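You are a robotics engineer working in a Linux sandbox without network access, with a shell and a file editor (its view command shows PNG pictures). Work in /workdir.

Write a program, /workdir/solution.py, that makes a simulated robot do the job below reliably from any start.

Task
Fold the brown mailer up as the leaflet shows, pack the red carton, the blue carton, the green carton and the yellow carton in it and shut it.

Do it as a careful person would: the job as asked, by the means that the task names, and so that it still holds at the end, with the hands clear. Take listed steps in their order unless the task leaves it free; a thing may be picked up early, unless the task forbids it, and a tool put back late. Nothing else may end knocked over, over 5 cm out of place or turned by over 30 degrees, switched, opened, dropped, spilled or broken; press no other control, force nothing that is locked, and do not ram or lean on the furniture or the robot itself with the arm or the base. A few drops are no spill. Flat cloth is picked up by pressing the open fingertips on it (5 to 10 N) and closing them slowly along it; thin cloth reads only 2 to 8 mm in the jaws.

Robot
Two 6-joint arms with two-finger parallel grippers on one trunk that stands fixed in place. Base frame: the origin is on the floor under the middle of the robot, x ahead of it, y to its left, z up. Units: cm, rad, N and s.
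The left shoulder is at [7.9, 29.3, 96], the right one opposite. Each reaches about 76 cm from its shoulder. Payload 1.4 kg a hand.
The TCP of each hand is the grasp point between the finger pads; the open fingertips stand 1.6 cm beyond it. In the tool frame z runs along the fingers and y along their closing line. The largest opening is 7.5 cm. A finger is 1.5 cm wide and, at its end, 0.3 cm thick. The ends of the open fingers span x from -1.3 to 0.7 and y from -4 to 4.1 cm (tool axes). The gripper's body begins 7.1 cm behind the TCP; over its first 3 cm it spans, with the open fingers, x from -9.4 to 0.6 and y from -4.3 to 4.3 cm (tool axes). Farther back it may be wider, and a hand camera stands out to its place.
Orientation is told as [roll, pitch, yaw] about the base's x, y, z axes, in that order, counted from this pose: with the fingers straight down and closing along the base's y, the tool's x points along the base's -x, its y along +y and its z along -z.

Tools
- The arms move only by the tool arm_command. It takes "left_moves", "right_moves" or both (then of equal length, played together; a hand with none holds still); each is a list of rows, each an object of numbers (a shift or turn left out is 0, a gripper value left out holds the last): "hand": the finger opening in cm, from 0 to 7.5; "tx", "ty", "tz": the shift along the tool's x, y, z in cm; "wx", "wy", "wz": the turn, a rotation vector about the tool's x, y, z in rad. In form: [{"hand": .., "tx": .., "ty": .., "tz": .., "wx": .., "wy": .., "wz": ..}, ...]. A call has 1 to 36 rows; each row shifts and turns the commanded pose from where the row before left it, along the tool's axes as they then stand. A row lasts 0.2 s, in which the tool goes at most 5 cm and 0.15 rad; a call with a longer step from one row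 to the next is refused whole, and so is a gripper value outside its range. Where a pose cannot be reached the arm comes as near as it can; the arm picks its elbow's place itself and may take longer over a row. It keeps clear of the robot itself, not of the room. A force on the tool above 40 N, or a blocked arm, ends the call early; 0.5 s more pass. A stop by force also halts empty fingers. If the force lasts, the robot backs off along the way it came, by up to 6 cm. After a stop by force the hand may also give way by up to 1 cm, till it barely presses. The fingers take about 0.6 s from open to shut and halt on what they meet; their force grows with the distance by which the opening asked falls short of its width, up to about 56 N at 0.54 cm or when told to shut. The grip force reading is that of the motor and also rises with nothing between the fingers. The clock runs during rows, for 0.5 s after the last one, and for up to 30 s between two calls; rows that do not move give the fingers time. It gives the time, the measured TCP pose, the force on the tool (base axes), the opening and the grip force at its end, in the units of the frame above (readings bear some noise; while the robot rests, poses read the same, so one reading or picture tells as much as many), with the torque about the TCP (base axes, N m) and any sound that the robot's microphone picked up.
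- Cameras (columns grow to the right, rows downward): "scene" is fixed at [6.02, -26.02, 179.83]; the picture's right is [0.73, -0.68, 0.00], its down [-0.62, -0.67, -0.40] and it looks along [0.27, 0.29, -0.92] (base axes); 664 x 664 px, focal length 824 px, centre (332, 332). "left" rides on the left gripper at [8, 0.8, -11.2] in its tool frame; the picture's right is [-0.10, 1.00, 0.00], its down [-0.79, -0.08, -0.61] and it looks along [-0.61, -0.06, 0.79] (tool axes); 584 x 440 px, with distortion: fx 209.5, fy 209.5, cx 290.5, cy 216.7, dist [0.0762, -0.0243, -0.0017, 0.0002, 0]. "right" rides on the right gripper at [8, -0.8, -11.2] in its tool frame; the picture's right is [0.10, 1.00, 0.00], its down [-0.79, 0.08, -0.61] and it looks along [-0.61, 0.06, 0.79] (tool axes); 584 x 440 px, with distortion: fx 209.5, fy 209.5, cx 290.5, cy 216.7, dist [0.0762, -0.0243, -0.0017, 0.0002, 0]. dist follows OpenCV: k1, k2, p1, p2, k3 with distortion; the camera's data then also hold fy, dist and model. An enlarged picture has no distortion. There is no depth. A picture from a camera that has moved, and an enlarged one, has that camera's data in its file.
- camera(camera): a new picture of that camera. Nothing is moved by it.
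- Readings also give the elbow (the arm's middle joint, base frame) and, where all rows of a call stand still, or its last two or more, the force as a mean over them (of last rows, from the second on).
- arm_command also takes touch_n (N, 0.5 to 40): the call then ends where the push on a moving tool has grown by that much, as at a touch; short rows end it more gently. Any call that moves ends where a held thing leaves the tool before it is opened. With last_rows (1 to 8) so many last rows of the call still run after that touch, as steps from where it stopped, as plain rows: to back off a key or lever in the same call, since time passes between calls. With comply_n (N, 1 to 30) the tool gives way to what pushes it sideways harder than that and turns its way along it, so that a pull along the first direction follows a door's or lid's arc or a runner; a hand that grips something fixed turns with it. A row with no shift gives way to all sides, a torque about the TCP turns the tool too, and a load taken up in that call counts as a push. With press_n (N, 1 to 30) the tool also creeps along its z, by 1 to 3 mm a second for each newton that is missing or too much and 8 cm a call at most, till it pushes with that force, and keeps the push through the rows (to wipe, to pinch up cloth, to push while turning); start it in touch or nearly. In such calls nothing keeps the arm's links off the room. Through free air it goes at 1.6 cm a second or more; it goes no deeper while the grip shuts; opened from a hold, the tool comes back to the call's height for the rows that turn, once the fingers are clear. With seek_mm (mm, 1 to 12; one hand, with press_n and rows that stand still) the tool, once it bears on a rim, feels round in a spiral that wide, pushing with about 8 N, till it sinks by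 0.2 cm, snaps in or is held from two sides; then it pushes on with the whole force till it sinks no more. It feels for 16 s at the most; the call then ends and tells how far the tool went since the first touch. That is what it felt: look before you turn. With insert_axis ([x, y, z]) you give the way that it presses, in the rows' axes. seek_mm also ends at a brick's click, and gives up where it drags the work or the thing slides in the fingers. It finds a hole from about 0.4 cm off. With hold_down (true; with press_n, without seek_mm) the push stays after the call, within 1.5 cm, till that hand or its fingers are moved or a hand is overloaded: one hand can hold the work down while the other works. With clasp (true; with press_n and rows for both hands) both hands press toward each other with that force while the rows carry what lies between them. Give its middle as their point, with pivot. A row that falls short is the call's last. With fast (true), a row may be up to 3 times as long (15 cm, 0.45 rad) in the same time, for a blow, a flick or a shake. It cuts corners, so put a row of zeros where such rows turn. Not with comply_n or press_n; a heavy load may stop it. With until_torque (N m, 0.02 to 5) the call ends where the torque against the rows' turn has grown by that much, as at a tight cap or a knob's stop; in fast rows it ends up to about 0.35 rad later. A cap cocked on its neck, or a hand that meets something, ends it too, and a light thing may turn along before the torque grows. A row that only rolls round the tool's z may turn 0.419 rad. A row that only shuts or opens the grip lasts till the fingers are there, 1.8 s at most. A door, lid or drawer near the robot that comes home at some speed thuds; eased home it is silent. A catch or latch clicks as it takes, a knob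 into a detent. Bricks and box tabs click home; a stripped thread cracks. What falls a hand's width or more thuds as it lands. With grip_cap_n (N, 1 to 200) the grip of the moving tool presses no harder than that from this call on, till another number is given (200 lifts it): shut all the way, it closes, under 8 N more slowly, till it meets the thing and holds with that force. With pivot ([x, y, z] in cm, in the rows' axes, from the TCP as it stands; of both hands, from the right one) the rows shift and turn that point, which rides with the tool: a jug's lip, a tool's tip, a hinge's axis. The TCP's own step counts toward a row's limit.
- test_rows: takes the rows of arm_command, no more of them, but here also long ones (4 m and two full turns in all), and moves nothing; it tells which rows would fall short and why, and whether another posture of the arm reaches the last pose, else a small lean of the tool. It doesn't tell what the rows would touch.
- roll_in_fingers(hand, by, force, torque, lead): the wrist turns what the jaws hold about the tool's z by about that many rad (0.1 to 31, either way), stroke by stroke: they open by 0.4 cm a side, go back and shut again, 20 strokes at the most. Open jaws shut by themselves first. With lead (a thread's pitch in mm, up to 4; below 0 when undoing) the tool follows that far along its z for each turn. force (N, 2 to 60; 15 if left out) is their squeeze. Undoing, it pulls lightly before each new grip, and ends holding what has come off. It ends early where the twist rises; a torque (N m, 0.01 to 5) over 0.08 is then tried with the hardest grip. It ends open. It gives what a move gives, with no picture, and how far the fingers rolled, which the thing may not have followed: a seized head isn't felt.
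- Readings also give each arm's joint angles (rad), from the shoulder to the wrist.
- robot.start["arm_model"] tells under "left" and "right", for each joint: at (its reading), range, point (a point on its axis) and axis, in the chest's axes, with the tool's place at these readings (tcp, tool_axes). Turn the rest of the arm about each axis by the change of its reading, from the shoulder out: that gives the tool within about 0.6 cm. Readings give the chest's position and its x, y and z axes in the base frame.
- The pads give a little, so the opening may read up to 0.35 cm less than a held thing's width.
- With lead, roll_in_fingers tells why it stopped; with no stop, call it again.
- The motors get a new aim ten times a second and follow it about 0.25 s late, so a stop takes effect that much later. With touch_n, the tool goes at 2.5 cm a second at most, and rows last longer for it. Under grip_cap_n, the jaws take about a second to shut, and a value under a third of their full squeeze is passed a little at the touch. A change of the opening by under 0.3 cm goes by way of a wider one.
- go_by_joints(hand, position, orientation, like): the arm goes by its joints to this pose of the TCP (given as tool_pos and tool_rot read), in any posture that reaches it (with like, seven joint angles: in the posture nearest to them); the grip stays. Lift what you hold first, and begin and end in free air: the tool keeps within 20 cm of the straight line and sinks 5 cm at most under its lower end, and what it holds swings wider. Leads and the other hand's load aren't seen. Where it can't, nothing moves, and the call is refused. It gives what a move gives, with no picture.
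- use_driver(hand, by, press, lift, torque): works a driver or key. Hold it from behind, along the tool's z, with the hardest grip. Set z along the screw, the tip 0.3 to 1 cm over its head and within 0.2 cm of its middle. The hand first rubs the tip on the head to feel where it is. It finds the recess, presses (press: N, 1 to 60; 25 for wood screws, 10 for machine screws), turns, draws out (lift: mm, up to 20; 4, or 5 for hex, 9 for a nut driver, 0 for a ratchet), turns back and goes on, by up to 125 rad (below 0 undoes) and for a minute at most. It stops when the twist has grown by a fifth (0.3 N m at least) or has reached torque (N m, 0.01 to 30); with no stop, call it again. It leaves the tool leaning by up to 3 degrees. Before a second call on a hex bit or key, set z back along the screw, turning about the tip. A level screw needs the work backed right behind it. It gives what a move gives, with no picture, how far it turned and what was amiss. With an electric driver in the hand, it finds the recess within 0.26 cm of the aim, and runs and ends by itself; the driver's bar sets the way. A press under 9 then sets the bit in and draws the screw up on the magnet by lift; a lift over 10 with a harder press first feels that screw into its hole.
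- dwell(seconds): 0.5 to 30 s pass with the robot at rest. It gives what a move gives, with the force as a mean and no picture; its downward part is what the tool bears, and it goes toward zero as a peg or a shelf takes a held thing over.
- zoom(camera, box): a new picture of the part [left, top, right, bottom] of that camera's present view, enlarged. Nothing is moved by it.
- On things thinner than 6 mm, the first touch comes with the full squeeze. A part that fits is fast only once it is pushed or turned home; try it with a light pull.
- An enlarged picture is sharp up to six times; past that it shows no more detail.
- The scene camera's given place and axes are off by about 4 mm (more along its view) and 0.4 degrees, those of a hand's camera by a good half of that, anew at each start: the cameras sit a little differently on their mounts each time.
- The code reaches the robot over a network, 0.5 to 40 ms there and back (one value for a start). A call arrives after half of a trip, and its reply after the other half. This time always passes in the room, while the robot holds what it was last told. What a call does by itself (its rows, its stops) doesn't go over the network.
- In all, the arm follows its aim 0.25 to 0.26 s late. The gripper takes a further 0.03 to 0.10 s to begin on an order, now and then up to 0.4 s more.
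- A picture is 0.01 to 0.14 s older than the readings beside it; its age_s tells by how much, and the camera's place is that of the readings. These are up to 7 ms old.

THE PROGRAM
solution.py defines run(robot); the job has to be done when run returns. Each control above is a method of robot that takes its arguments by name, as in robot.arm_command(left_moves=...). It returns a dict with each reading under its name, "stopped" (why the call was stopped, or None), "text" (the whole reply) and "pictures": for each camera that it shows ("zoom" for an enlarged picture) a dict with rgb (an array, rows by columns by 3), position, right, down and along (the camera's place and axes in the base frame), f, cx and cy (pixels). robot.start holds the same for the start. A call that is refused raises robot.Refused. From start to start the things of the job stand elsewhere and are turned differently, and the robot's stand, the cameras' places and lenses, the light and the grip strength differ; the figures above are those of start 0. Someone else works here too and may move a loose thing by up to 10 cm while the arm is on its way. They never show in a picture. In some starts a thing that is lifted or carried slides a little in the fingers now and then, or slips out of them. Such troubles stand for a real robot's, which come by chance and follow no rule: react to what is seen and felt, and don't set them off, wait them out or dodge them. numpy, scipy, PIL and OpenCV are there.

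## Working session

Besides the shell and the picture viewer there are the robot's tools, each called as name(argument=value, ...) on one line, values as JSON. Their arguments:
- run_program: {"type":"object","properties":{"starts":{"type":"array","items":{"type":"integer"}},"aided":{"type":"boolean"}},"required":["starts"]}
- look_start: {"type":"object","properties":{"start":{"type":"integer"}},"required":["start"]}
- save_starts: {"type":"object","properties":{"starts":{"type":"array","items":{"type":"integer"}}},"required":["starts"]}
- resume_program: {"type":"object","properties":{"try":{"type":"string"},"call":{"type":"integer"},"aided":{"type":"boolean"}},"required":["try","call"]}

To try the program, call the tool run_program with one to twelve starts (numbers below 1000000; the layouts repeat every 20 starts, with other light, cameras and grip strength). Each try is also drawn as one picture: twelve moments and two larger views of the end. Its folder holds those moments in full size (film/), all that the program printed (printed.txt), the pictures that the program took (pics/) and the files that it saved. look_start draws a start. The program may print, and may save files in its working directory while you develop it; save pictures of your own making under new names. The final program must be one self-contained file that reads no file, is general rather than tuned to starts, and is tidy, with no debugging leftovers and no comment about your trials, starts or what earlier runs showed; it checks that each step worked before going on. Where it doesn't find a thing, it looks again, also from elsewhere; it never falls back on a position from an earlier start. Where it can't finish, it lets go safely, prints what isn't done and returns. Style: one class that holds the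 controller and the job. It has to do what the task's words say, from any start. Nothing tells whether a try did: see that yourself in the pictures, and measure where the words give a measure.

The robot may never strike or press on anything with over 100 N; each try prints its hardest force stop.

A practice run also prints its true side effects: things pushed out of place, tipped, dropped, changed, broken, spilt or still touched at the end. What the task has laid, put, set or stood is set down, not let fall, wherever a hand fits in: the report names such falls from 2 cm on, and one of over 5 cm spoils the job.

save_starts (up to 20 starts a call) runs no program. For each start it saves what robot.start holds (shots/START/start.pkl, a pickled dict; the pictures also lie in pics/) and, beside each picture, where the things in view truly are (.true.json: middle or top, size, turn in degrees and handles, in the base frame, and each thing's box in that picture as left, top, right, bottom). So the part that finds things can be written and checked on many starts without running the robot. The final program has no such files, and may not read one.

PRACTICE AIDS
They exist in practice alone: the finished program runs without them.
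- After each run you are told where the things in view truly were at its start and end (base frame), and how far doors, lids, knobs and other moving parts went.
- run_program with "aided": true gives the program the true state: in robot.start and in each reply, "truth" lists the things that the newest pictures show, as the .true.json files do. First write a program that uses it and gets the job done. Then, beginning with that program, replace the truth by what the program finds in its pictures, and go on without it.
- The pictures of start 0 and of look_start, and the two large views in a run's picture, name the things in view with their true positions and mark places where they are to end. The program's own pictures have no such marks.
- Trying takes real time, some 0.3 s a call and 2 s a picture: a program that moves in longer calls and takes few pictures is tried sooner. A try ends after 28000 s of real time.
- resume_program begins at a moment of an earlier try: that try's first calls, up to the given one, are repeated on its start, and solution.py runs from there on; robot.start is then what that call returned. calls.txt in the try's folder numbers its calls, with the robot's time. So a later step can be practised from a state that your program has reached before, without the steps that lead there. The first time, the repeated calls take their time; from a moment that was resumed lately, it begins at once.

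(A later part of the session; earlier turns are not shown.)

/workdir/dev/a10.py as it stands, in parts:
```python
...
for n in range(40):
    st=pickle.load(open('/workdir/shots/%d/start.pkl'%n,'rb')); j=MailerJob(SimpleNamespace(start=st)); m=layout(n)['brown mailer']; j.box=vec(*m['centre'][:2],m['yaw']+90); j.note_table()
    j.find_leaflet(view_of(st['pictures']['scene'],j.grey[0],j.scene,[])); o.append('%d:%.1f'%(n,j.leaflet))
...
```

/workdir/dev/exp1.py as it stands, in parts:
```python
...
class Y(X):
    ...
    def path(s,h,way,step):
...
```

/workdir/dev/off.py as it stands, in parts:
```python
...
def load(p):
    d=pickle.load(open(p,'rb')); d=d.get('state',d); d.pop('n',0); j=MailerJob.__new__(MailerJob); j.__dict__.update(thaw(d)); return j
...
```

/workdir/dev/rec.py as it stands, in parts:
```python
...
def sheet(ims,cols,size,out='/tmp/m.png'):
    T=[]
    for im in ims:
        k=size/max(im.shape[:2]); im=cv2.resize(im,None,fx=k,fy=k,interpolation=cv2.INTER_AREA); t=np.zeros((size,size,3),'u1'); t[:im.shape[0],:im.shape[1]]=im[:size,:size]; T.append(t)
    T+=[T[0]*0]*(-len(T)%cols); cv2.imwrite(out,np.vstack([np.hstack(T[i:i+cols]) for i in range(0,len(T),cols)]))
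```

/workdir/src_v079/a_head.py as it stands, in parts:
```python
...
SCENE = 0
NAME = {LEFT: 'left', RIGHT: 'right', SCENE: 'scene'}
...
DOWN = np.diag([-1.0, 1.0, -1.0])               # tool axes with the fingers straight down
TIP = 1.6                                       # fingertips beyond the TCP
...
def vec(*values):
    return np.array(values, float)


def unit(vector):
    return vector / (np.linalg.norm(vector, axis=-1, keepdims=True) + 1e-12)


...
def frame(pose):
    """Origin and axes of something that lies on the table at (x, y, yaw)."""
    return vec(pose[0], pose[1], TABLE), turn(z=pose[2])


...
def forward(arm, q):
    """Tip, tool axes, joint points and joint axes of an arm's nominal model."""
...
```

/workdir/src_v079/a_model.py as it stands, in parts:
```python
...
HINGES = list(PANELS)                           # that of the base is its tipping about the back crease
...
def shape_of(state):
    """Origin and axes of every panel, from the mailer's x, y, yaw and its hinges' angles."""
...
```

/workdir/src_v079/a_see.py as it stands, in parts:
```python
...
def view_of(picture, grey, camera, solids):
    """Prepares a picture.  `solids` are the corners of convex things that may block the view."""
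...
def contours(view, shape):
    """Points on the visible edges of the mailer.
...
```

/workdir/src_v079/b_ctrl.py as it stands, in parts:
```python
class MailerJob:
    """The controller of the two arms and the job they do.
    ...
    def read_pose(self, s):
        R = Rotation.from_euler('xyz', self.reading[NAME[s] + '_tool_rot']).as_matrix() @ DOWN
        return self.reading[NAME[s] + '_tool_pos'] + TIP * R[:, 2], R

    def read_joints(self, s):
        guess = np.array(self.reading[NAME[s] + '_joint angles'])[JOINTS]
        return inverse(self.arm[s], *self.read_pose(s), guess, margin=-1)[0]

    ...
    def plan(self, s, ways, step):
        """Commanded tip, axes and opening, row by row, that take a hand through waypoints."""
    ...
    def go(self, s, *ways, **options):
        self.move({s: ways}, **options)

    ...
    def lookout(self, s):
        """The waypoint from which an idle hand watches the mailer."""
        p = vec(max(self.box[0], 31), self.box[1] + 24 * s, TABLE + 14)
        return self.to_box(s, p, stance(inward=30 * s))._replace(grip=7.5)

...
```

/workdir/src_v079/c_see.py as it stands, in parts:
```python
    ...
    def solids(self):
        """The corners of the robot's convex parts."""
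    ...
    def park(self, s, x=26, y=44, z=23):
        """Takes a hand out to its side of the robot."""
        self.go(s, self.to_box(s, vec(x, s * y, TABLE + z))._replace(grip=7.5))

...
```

```bash
cd /workdir; cat dev/off.py; cat src/build.py; cat src/z_dev.py | cut -c1-240; head -c 700 shots/52/pics/000_scene.true.json
```

```text
"offline: load(state path) gives a job without a robot"
import sys,pickle; sys.path.insert(0,'/workdir/src')
import build
G={}; exec(build.build([]),G); globals().update({k:v for k,v in G.items() if not k.startswith('__')})
def load(p):
    d=pickle.load(open(p,'rb')); d=d.get('state',d); d.pop('n',0); j=MailerJob.__new__(MailerJob); j.__dict__.update(thaw(d)); return j
LY={1:2.3,3:15,4:7.9,5:8.2,6:6.1,8:11.4,9:6.9,13:2.7}
def load74(n,k):
    j=load('/workdir/runs/074_start%d/state_%d.pkl'%(n,k)); j.leaflet=vec(j.leaflet,LY[n]); return j
def stub(j,verbose=False):
    j.play=lambda rows,o:(None,0); j.tip=lambda s:j.aim(s).p; j.look=lambda *a:None; j.width=lambda s:0.25 if j.arm[s].holds not in COLOURS else 3; j.anchor=lambda s:None
    mv=j.move
    def move(ways,**k):
        mv(ways,**k); s=list(ways)[0]; f=sys._getframe(1)
        while f.f_code.co_name in('go','settle'): f=f.f_back
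        if verbose and f.f_code.co_name!='withdraw': print(f.f_code.co_name,s,j.aim(s).p.round(1),round(j.arm[s].aim.grip,1),round(j.solve(s,*j.arm[s].aim[:2],j.arm[s].q)[1]))
    j.move=move; return j
"""build.py [final | key=value ...]  (state=path embeds a saved state; x=file appends a file)"""
import sys,base64,pickle
def build(args):
    src=''.join(open('/workdir/src/'+f+'.py').read() for f in 'a_head a_model a_see b_ctrl c_see d_fold e_pack f_lid g_job'.split())
    if 'final' in args: return src
    src+=open('/workdir/src/z_dev.py').read()
    for a in args:
        k,v=a.split('=',1)
        src+='STATE=%r\n'%base64.b64encode(pickle.dumps(pickle.load(open(v,'rb'))['state']) if '/rec/' in v else open(v,'rb').read()).decode() if k=='state' else open(v).read() if k=='x' else a+'\n'
    return src
if __name__=='__main__': s=build(sys.argv[1:]); compile(s,'s','exec'); open('/workdir/solution.py','w').write(s)


# ======================================================================== DEV
import pickle, sys, base64, traceback, os
np.set_printoptions(suppress=True, linewidth=250, precision=2)
TN = {'front wall': 'front', 'back wall': 'back', 'lid': 'lid', 'tuck flap': 'tuck'}
SH = {'base': 'tip', 'front': 'F', 'back': 'B', 'lid': 'Lid', 'tuck': 'T'}
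for s_ in SIDES:
    for a_, b_, c_ in (('front ear', 'front ear', 'fe'), ('back ear', 'back ear', 'be'), ('outer wall', 'outer', 'o'), ('wall top', 'top', 't'), ('inner wall', 'inner', 'i'), ('lid wing', 'wing', 'w')):
        TN[NAME[s_] + ' ' + a_] = (b_, s_); SH[b_, s_] = NAME[s_][0].upper() + c_
fm = lambda v, d=1: ','.join('%.*f' % (d, x + 0) for x in v)
class Tap:
    def __init__(t, r, job): t.r = r; t.job = job; t.start = r.start; t.Refused = r.Refused; t.n = 0
    def __getattr__(t, k):
        def f(**kw):
            t.n += 1; out = getattr(t.r, k)(**kw); t.job.absorb(out); t.job.keep(k, kw, out); return out
        return f
class Dev(MailerJob):
    def __init__(s, robot):
        s.log = open('log.txt', 'w'); s.T = dict(fold=dict.fromkeys(HINGES, 0.), cartons={}); s.shown = dict(s.T['fold']); s.recs = []; s.stand_in = type(robot).__name__ == 'Sim'
        tap = Tap(robot, s)
        if STATE:
            d = pickle.loads(base64.b64decode(STATE)); tap.n = d.pop('n'); s.__dict__.update(thaw(d)); s.robot = tap
            for a in s.arm.values(): vars(a).setdefault('adrift', False)
        else: MailerJob.__init__(s, tap)
        s.absorb(robot.start)
    def say(s, *a): print(*a, file=s.log, flush=True)
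    def absorb(s, out):
        s.fresh = set()
        for t in out.get('truth', []):
            if t['name'] == 'brown mailer': s.T['box'] = vec(*t['centre'][:2], (t['yaw'] + 180) % 180 - 90); s.T['z'] = t['centre'][2] - 74; s.T['tilt'] = s.T['fold']['base'] = t['tilt']; s.fresh.add('box')
            elif 'now' in t: s.T['fold'][TN[t['name'][13:]]] = t['now']; s.fresh.add(TN[t['name'][13:]]); s.T.setdefault('when', {})[TN[t['name'][13:]]] = s.robot.n
            elif t['name'].endswith('carton'): s.T['cartons'][t['name'][:-7]] = t
    def keep(s, k, kw, out):
        if k in ('zoom', 'camera') and out.get('pictures') and SAVE:
            pic = dict(list(out['pictures'].values())[0]); pic['rgb'] = cv2.imencode('.png', pic['rgb'])[1]
            os.makedirs('rec', exist_ok=True); pickle.dump(dict(n=s.robot.n, k=k, kw=kw, pic=pic, truth=out.get('truth'), T=s.T, state=s.frozen()), open('rec/%04d.pkl' % s.robot.n, 'wb'))
    def tr(s, full=False):
        if 'box' not in s.T: return ''
        o = 'box %s/%.0f' % (fm(s.T['box']), s.T['tilt'])
        for k, a in list(s.T['fold'].items())[1:]:
            if abs(a - s.shown[k]) > 2 or (full and abs(a) > 1.5): o += ' %s=%.0f' % (SH[k], a); s.shown[k] = a
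        return o
    def caller(s):
        f = sys._getframe(2)
        while f.f_code.co_name in ('go', 'move', 'settle'): f = f.f_back
        return f.f_code.co_name
    def move(s, ways, **kw):
        h = list(ways)[0]
        if s.caller() in SPLIT and len(ways) == 1 and len(ways[h]) > 1:
            for w in ways[h][:-1]: s.move({h: [w]}, **dict(kw, wait=0)); PICS and s.view(SCENE, corners(frame(s.box)[0] + 10 * Z, vec(9, 14, 12)))
            return s.move({h: ways[h][-1:]}, **kw)
        try: MailerJob.move(s, ways, **kw)
        finally:
            h = list(ways)[0]; L = s.reading; a = s.aim(h).p; F = s.to_box(h, frame(s.box)[0] + L[NAME[h] + '_contact_force']).p; st = s.solve(h, *s.arm[h].aim[:2], s.arm[h].q)[1]
            s.say('%d %.0f %s %s @%s e%s F%s w%.2f' % (s.robot.n, L['t'], s.caller(), NAME[h][0], fm(a), fm(s.tip(h) - a), fm(F, 0), s.width(h)), 'STRAIN%d' % st if st > 4 else '', s.tr())
            if s.stand_in and s.caller() in SNAP: s.robot.r.snap(s.caller())
    def play(s, rows, options):
        out = MailerJob.play(s, rows, options); x = [l for l in s.reading['text'].split('\n') if 'heard' in l or 'HIT' in l]
        s.absorb(s.reading)
        if out[0] or x: s.say('  !!', (out[0] or '').replace("(the readings are from after the stop)", "")[:150], *x)
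        return out
    def frozen(s):
        return freeze({k: v for k, v in s.__dict__.items() if k not in ('log', 'recs', 'robot', 'stand_in', 'steps')} | dict(n=s.robot.n, reading={k: v for k, v in s.reading.items() if k != 'pictures'}))
    def mark(s, name):
        pickle.dump(s.frozen(), open('state_%s.pkl' % name, 'wb')); s.say('== MARK', name, 'call', s.robot.n, 't', s.reading['t'], s.tr(True))
        if s.stand_in: s.robot.r.dump(name)
    def until(s, what, *a, **k):
        s.say('--', what); MailerJob.until(s, what, *a, **k)
    def blind(s): return s.stand_in and not RENDER
    def true_cartons(s):
        return {c: Block(vec(*t['centre'][:2], t['yaw']), CARTON) for c, t in s.T['cartons'].items()}
    def survey(s):
        if not s.blind(): return MailerJob.survey(s)
        s.box = s.T['box']; s.cartons = s.true_cartons(); o, A = frame(s.box)
        P = np.vstack([o + p.outline @ A.T for p in PANELS.values()] + [block_points(c) for c in s.cartons.values()])[:, :2]; s.table = np.array([P.min(0), P.max(0)]); s.leaflet = vec(s.box[0] + 31, s.box[1]); s.lead = s.lead_hand(); s.choo
    def look(s, *hinges):
        s.asked = hinges; s.looks = getattr(s, 'looks', 0) + 1
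        if s.blind(): s.robot.zoom()
        elif TRUTH: s.mailer_views(3)
        else:
            n0 = s.robot.n; pri = dict(s.fold)
            try: MailerJob.look(s, *hinges)
            except InterruptedError:
                if not GUARD: s.say('  GUARD LOST', n0 + 1); raise
                s.say('  GUARD lost')
            if s.robot.n - n0 > 3: s.say('  WIDE look', n0 + 1, s.robot.n - n0)
        if TRUTH or s.blind(): s.box = s.T['box'] + NOISE * np.random.randn(3) * [.1, .1, .5]; s.fold.update(s.T['fold']); s.say('  look', s.tr(), *['[%s=%.0f%s]' % (SH[h], s.fold[h], '' if s.robot.n - s.T.get('when', {}).get(h, 0) < 4 else
        else:
            new = lambda h: h == 'base' or s.T.get('when', {}).get(h, 0) > n0
            s.say('  look', n0 + 1, fm(s.box), *['[%s=%.0f]' % (SH[h], s.fold[h]) for h in hinges], *(['| err', fm(s.box - s.T['box'])] + ['%s%+.0f%s' % (SH[h], s.fold[h] - a, '' if new(h) else '?') for h, a in s.T['fold'].items() if abs(s.
            if 'box' in s.T:
                bad = [h for h, a in s.T['fold'].items() if new(h) and abs(s.fold[h] - a) > (25 if h[0] in ('top', 'inner') else 12)]
                far = np.abs((s.box - s.T['box']) * [1, 1, .25]).max() > .8
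                if bad or far: s.say('  GUARD', n0 + 1, 'pose' * bool(far), *['%s %.0f>%.0f(%.0f)' % (SH[h], pri[h], s.fold[h], s.T['fold'][h]) for h in bad])
                if far and GUARD: s.box = s.T['box']
                if GUARD: s.fold.update({h: s.T['fold'][h] for h in s.T['fold'] if h in bad or (far and new(h))})
    def find_cartons(s, *a):
        if s.blind(): s.look(); s.cartons = s.true_cartons()
        else: MailerJob.find_cartons(s, *a)
        s.say('  cartons', *['%s %s/%.0f' % (c, fm(s.to_box(1, frame(b.pose)[0]).p[:2]), (b.pose[2] - s.box[2]) % 180) for c, b in s.cartons.items()])
    def see_carton(s, eye, colour, guess):
        if s.blind(): return 0, s.true_cartons()[colour]
        m, b = MailerJob.see_carton(s, eye, colour, guess)
        if b: s.say('  see', NAME[eye], '%.2f' % m, s.cerr(colour, b), '' if b.size[2] == 2 else 'TIPPED')
        return m, b
    def cerr(s, c, b):
        if c not in s.T['cartons']: return c + ' ?'
        e = b.pose - s.true_cartons()[c].pose; e[2] = (e[2] + 90) % 180 - 90; return c + ' ' + fm(e)
    def find_blank(s, *a):
        MailerJob.find_blank(s, *a); s.say('  blank', fm(s.box, 2), s.tr(), 'leaflet', s.leaflet)
        if 'box' in s.T and not s.arm[1].fit.any():
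            (a, A), (b, B) = frame(s.box), frame(s.T['box']); s.scene = s.scene._replace(p=b + B @ A.T @ (s.scene.p - a), R=B @ A.T @ s.scene.R); s.box = s.T['box']
    def calibrate(s, h):
        global fit_arm; keep = fit_arm; got = []
        def spy(arm, sg): got[:] = sg; return keep(arm, sg)
        fit_arm = spy
        try: ok = MailerJob.calibrate(s, h)
        finally: fit_arm = keep
        arm = s.arm[h]; E = []
        for q, seen in got:
            p, R = true_pose(arm, q, arm.fit); c = mounted(arm.lens, p, R, arm.fit); W = seen.R @ c.R.T; E.append(np.r_[seen.p + W @ (p - c.p) - p, np.degrees(rotation_vector(W))])
        s.say('  CAL', NAME[h], len(got), 'rms', fm(np.std(E, 0), 2), 'fit', fm(arm.fit, 1)); return ok
    def view(s, eye, points=None):
        f = sys._getframe(1); who = []
        while f.f_back: who.append(f.f_code.co_name); f = f.f_back
        s.why = dict(eye=eye, who=who, hinges=getattr(s, 'asked', ())); return MailerJob.view(s, eye, points)
def freeze(x):
    if isinstance(x, SimpleNamespace): return ('__ns', freeze(vars(x)))
    if hasattr(x, '_fields'): return ('__nt', type(x).__name__, [freeze(v) for v in x])
    if isinstance(x, dict): return {k: freeze(v) for k, v in x.items()}
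    return [freeze(v) for v in x] if isinstance(x, list) else x
def thaw(x):
    if isinstance(x, tuple) and len(x) and isinstance(x[0], str):
        if x[0] == '__ns': return SimpleNamespace(**thaw(x[1]))
        if x[0] == '__nt': return globals()[x[1]](*thaw(x[2]))
    if isinstance(x, dict): return {k: thaw(v) for k, v in x.items()}
    return [thaw(v) for v in x] if isinstance(x, list) else x
GUARD = False; ANCHOR = False; SPLIT = (); PICS = False; RENDER = False; STATE = None; TRUTH = True; SAVE = True; NOISE = 0; SNAP = (); FIRST = 0; LAST = 9; EXTRA = None
def run(robot):
    j = Dev(robot); globals()['print'] = lambda *a, **k: __import__('builtins').print(*a, **(k or dict(file=j.log, flush=True)))
    try:
        if ANCHOR: [j.anchor(h) for h in SIDES if not j.arm[h].holds]
        steps = [(name, lambda k=k, step=step: (step(), j.mark(k + 1))) for k, (name, step) in list(enumerate(j.steps()))[FIRST:LAST]]
        j.steps = lambda: steps; j.run()
        if EXTRA: EXTRA(j)
    except Exception:
        j.say('FAILED', ''.join(traceback.format_exc().splitlines(True)[-1 if sys.exc_info()[0] is RuntimeError else -8:]))
    j.say('END', j.tr(True))
{"time_s": 0.0, "things": [{"name": "brown mailer", "centre": [27.7, 10.7, 74.1], "size": [17.6, 10.3, 0.3], "yaw": -103.0, "tilt": 0, "foot_top_z": [74.0, 74.3], "box": [232, 372, 347, 488]}, {"name": "red carton", "centre": [42.8, 28.2, 75.0], "size": [6.2, 3.2, 2.0], "yaw": 33.0, "tilt": 0, "foot_top_z": [74.0, 76.0], "box": [292, 290, 327, 329]}, {"name": "brown mailer inside", "top": [28.1, 10.6, 74.3], "size": [13.2, 7.6], "yaw": -103.0}, {"name": "blue carton", "centre": [36.8, -13.5, 75.0], "size": [6.2, 3.2, 2.0], "yaw": -172.0, "tilt": 0, "foot_top_z": [74.0, 76.0], "box": [427, 500, 451, 533]}, {"name": "green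 carton", "centre": [55.4, 18.9, 75.0], "size": [6.2, 3.2, 2.0], "yaw": 
```

```bash
cd /workdir; cat > dev/shot.py <<'E'
"offline jobs made from saved starts"
from off import *
import json,glob,os
STARTS=sorted(int(os.path.basename(d)) for d in glob.glob('/workdir/shots/*'))
class R0: Refused=KeyError
def job(n):
    r=R0(); r.start=pickle.load(open('/workdir/shots/%d/start.pkl'%n,'rb')); j=MailerJob(r)
    T={}
    for c in ('left','right','scene'):
        for t in json.load(open('/workdir/shots/%d/pics/000_%s.true.json'%(n,c)))['things']: T[t['name']]=t
    t=T['brown mailer']; j.true=vec(*t['centre'][:2],(t['yaw']+180)%180-90); j.T=T
    return j
def put(j,s,q):
    "pretend that the arm reads q"
    p,R=forward(j.arm[s],q)[:2]; j.reading=dict(j.reading); N=NAME[s]
    j.reading[N+'_tool_pos']=p-TIP*R[:,2]; j.reading[N+'_tool_rot']=Rotation.from_matrix(R@DOWN).as_euler('xyz'); j.reading[N+'_joint angles']=np.insert(q,2,0)
def teleport(j):
    def move(ways,**k):
        for s in ways: j.plan(s,ways[s],8); put(j,s,j.arm[s].q)
    j.move=move; return j
E
cat > /tmp/o1.py <<'E'
import sys; sys.path.insert(0,'/workdir/dev')
from shot import *
rows=[]
for n in STARTS:
    j=teleport(job(n)); pic=j.robot.start['pictures']['scene']; st=np.r_[j.true,np.zeros(len(HINGES))]
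    def frac():
        v=view_of(pic,j.grey[SCENE],j.scene,j.solids()); return contours(v,shape_of(st))[3].sum()
    f=[frac()]
    for spot in ((26,44,23),(16,52,30),(36,40,30),(30,30,34)):
        for s in SIDES: j.park(s,*spot)
        f.append(frac())
    j.box=j.true
    for s in SIDES: j.go(s,j.lookout(s))
    f.append(frac()); d=j.scene.p-frame(j.true)[0]
    rows.append((n,j.scene.p.round(0),np.degrees(np.arcsin(unit(d)[2])),f))
print(len(rows),np.percentile([r[3][1] for r in rows],[0,5,10,25,50,100]))
for n,p,e,f in rows:
    if f[1]<130 or e<45 or f[-1]<110: print(n,p,round(e),f)
E
time python3 /tmp/o1.py
```

```text
140 [ 27.   144.65 161.   198.5  225.   227.  ]
3 [ 26.  79. 134.] 42 [np.int64(202), np.int64(138), np.int64(196), np.int64(208), np.int64(227), np.int64(64)]
10 [ -4.  86. 114.] 24 [np.int64(226), np.int64(221), np.int64(226), np.int64(226), np.int64(226), np.int64(221)]
52 [ -8. -51. 159.] 50 [np.int64(153), np.int64(44), np.int64(0), np.int64(50), np.int64(11), np.int64(42)]
80 [  9.  78. 113.] 27 [np.int64(155), np.int64(154), np.int64(154), np.int64(155), np.int64(155), np.int64(117)]
91 [ 10. -71. 110.] 25 [np.int64(227), np.int64(149), np.int64(212), np.int64(227), np.int64(227), np.int64(202)]
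99 [ 14. -75. 114.] 31 [np.int64(210), np.int64(175), np.int64(180), np.int64(210), np.int64(210), np.int64(101)]
124 [ -3. -53. 161.] 52 [np.int64(118), np.int64(61), np.int64(54), np.int64(61), np.int64(29), np.int64(18)]
143 [-60. 143. 222.] 43 [np.int64(103), np.int64(104), np.int64(68), np.int64(140), np.int64(162), np.int64(54)]
144 [ 17.  72. 134.] 42 [np.int64(200), np.int64(85), np.int64(48), np.int64(201), np.int64(222), np.int64(128)]
149 [  4.  78. 174.] 50 [np.int64(75), np.int64(29), np.int64(80), np.int64(47), np.int64(113), np.int64(29)]
157 [  6. -84. 172.] 49 [np.int64(139), np.int64(27), np.int64(58), np.int64(76), np.int64(121), np.int64(26)]
real	0m29.569s
user	0m27.773s
sys	0m2.008s
```

```bash
cd /workdir/dev; python3 - <<'E'
from rec import *
sheet([cv2.imread('/workdir/shots/%d/pics/000_scene.png'%n) for n in (52,80,91,99,124,143,144,149,157)],3,520)
E
```

```text
(no output)
```

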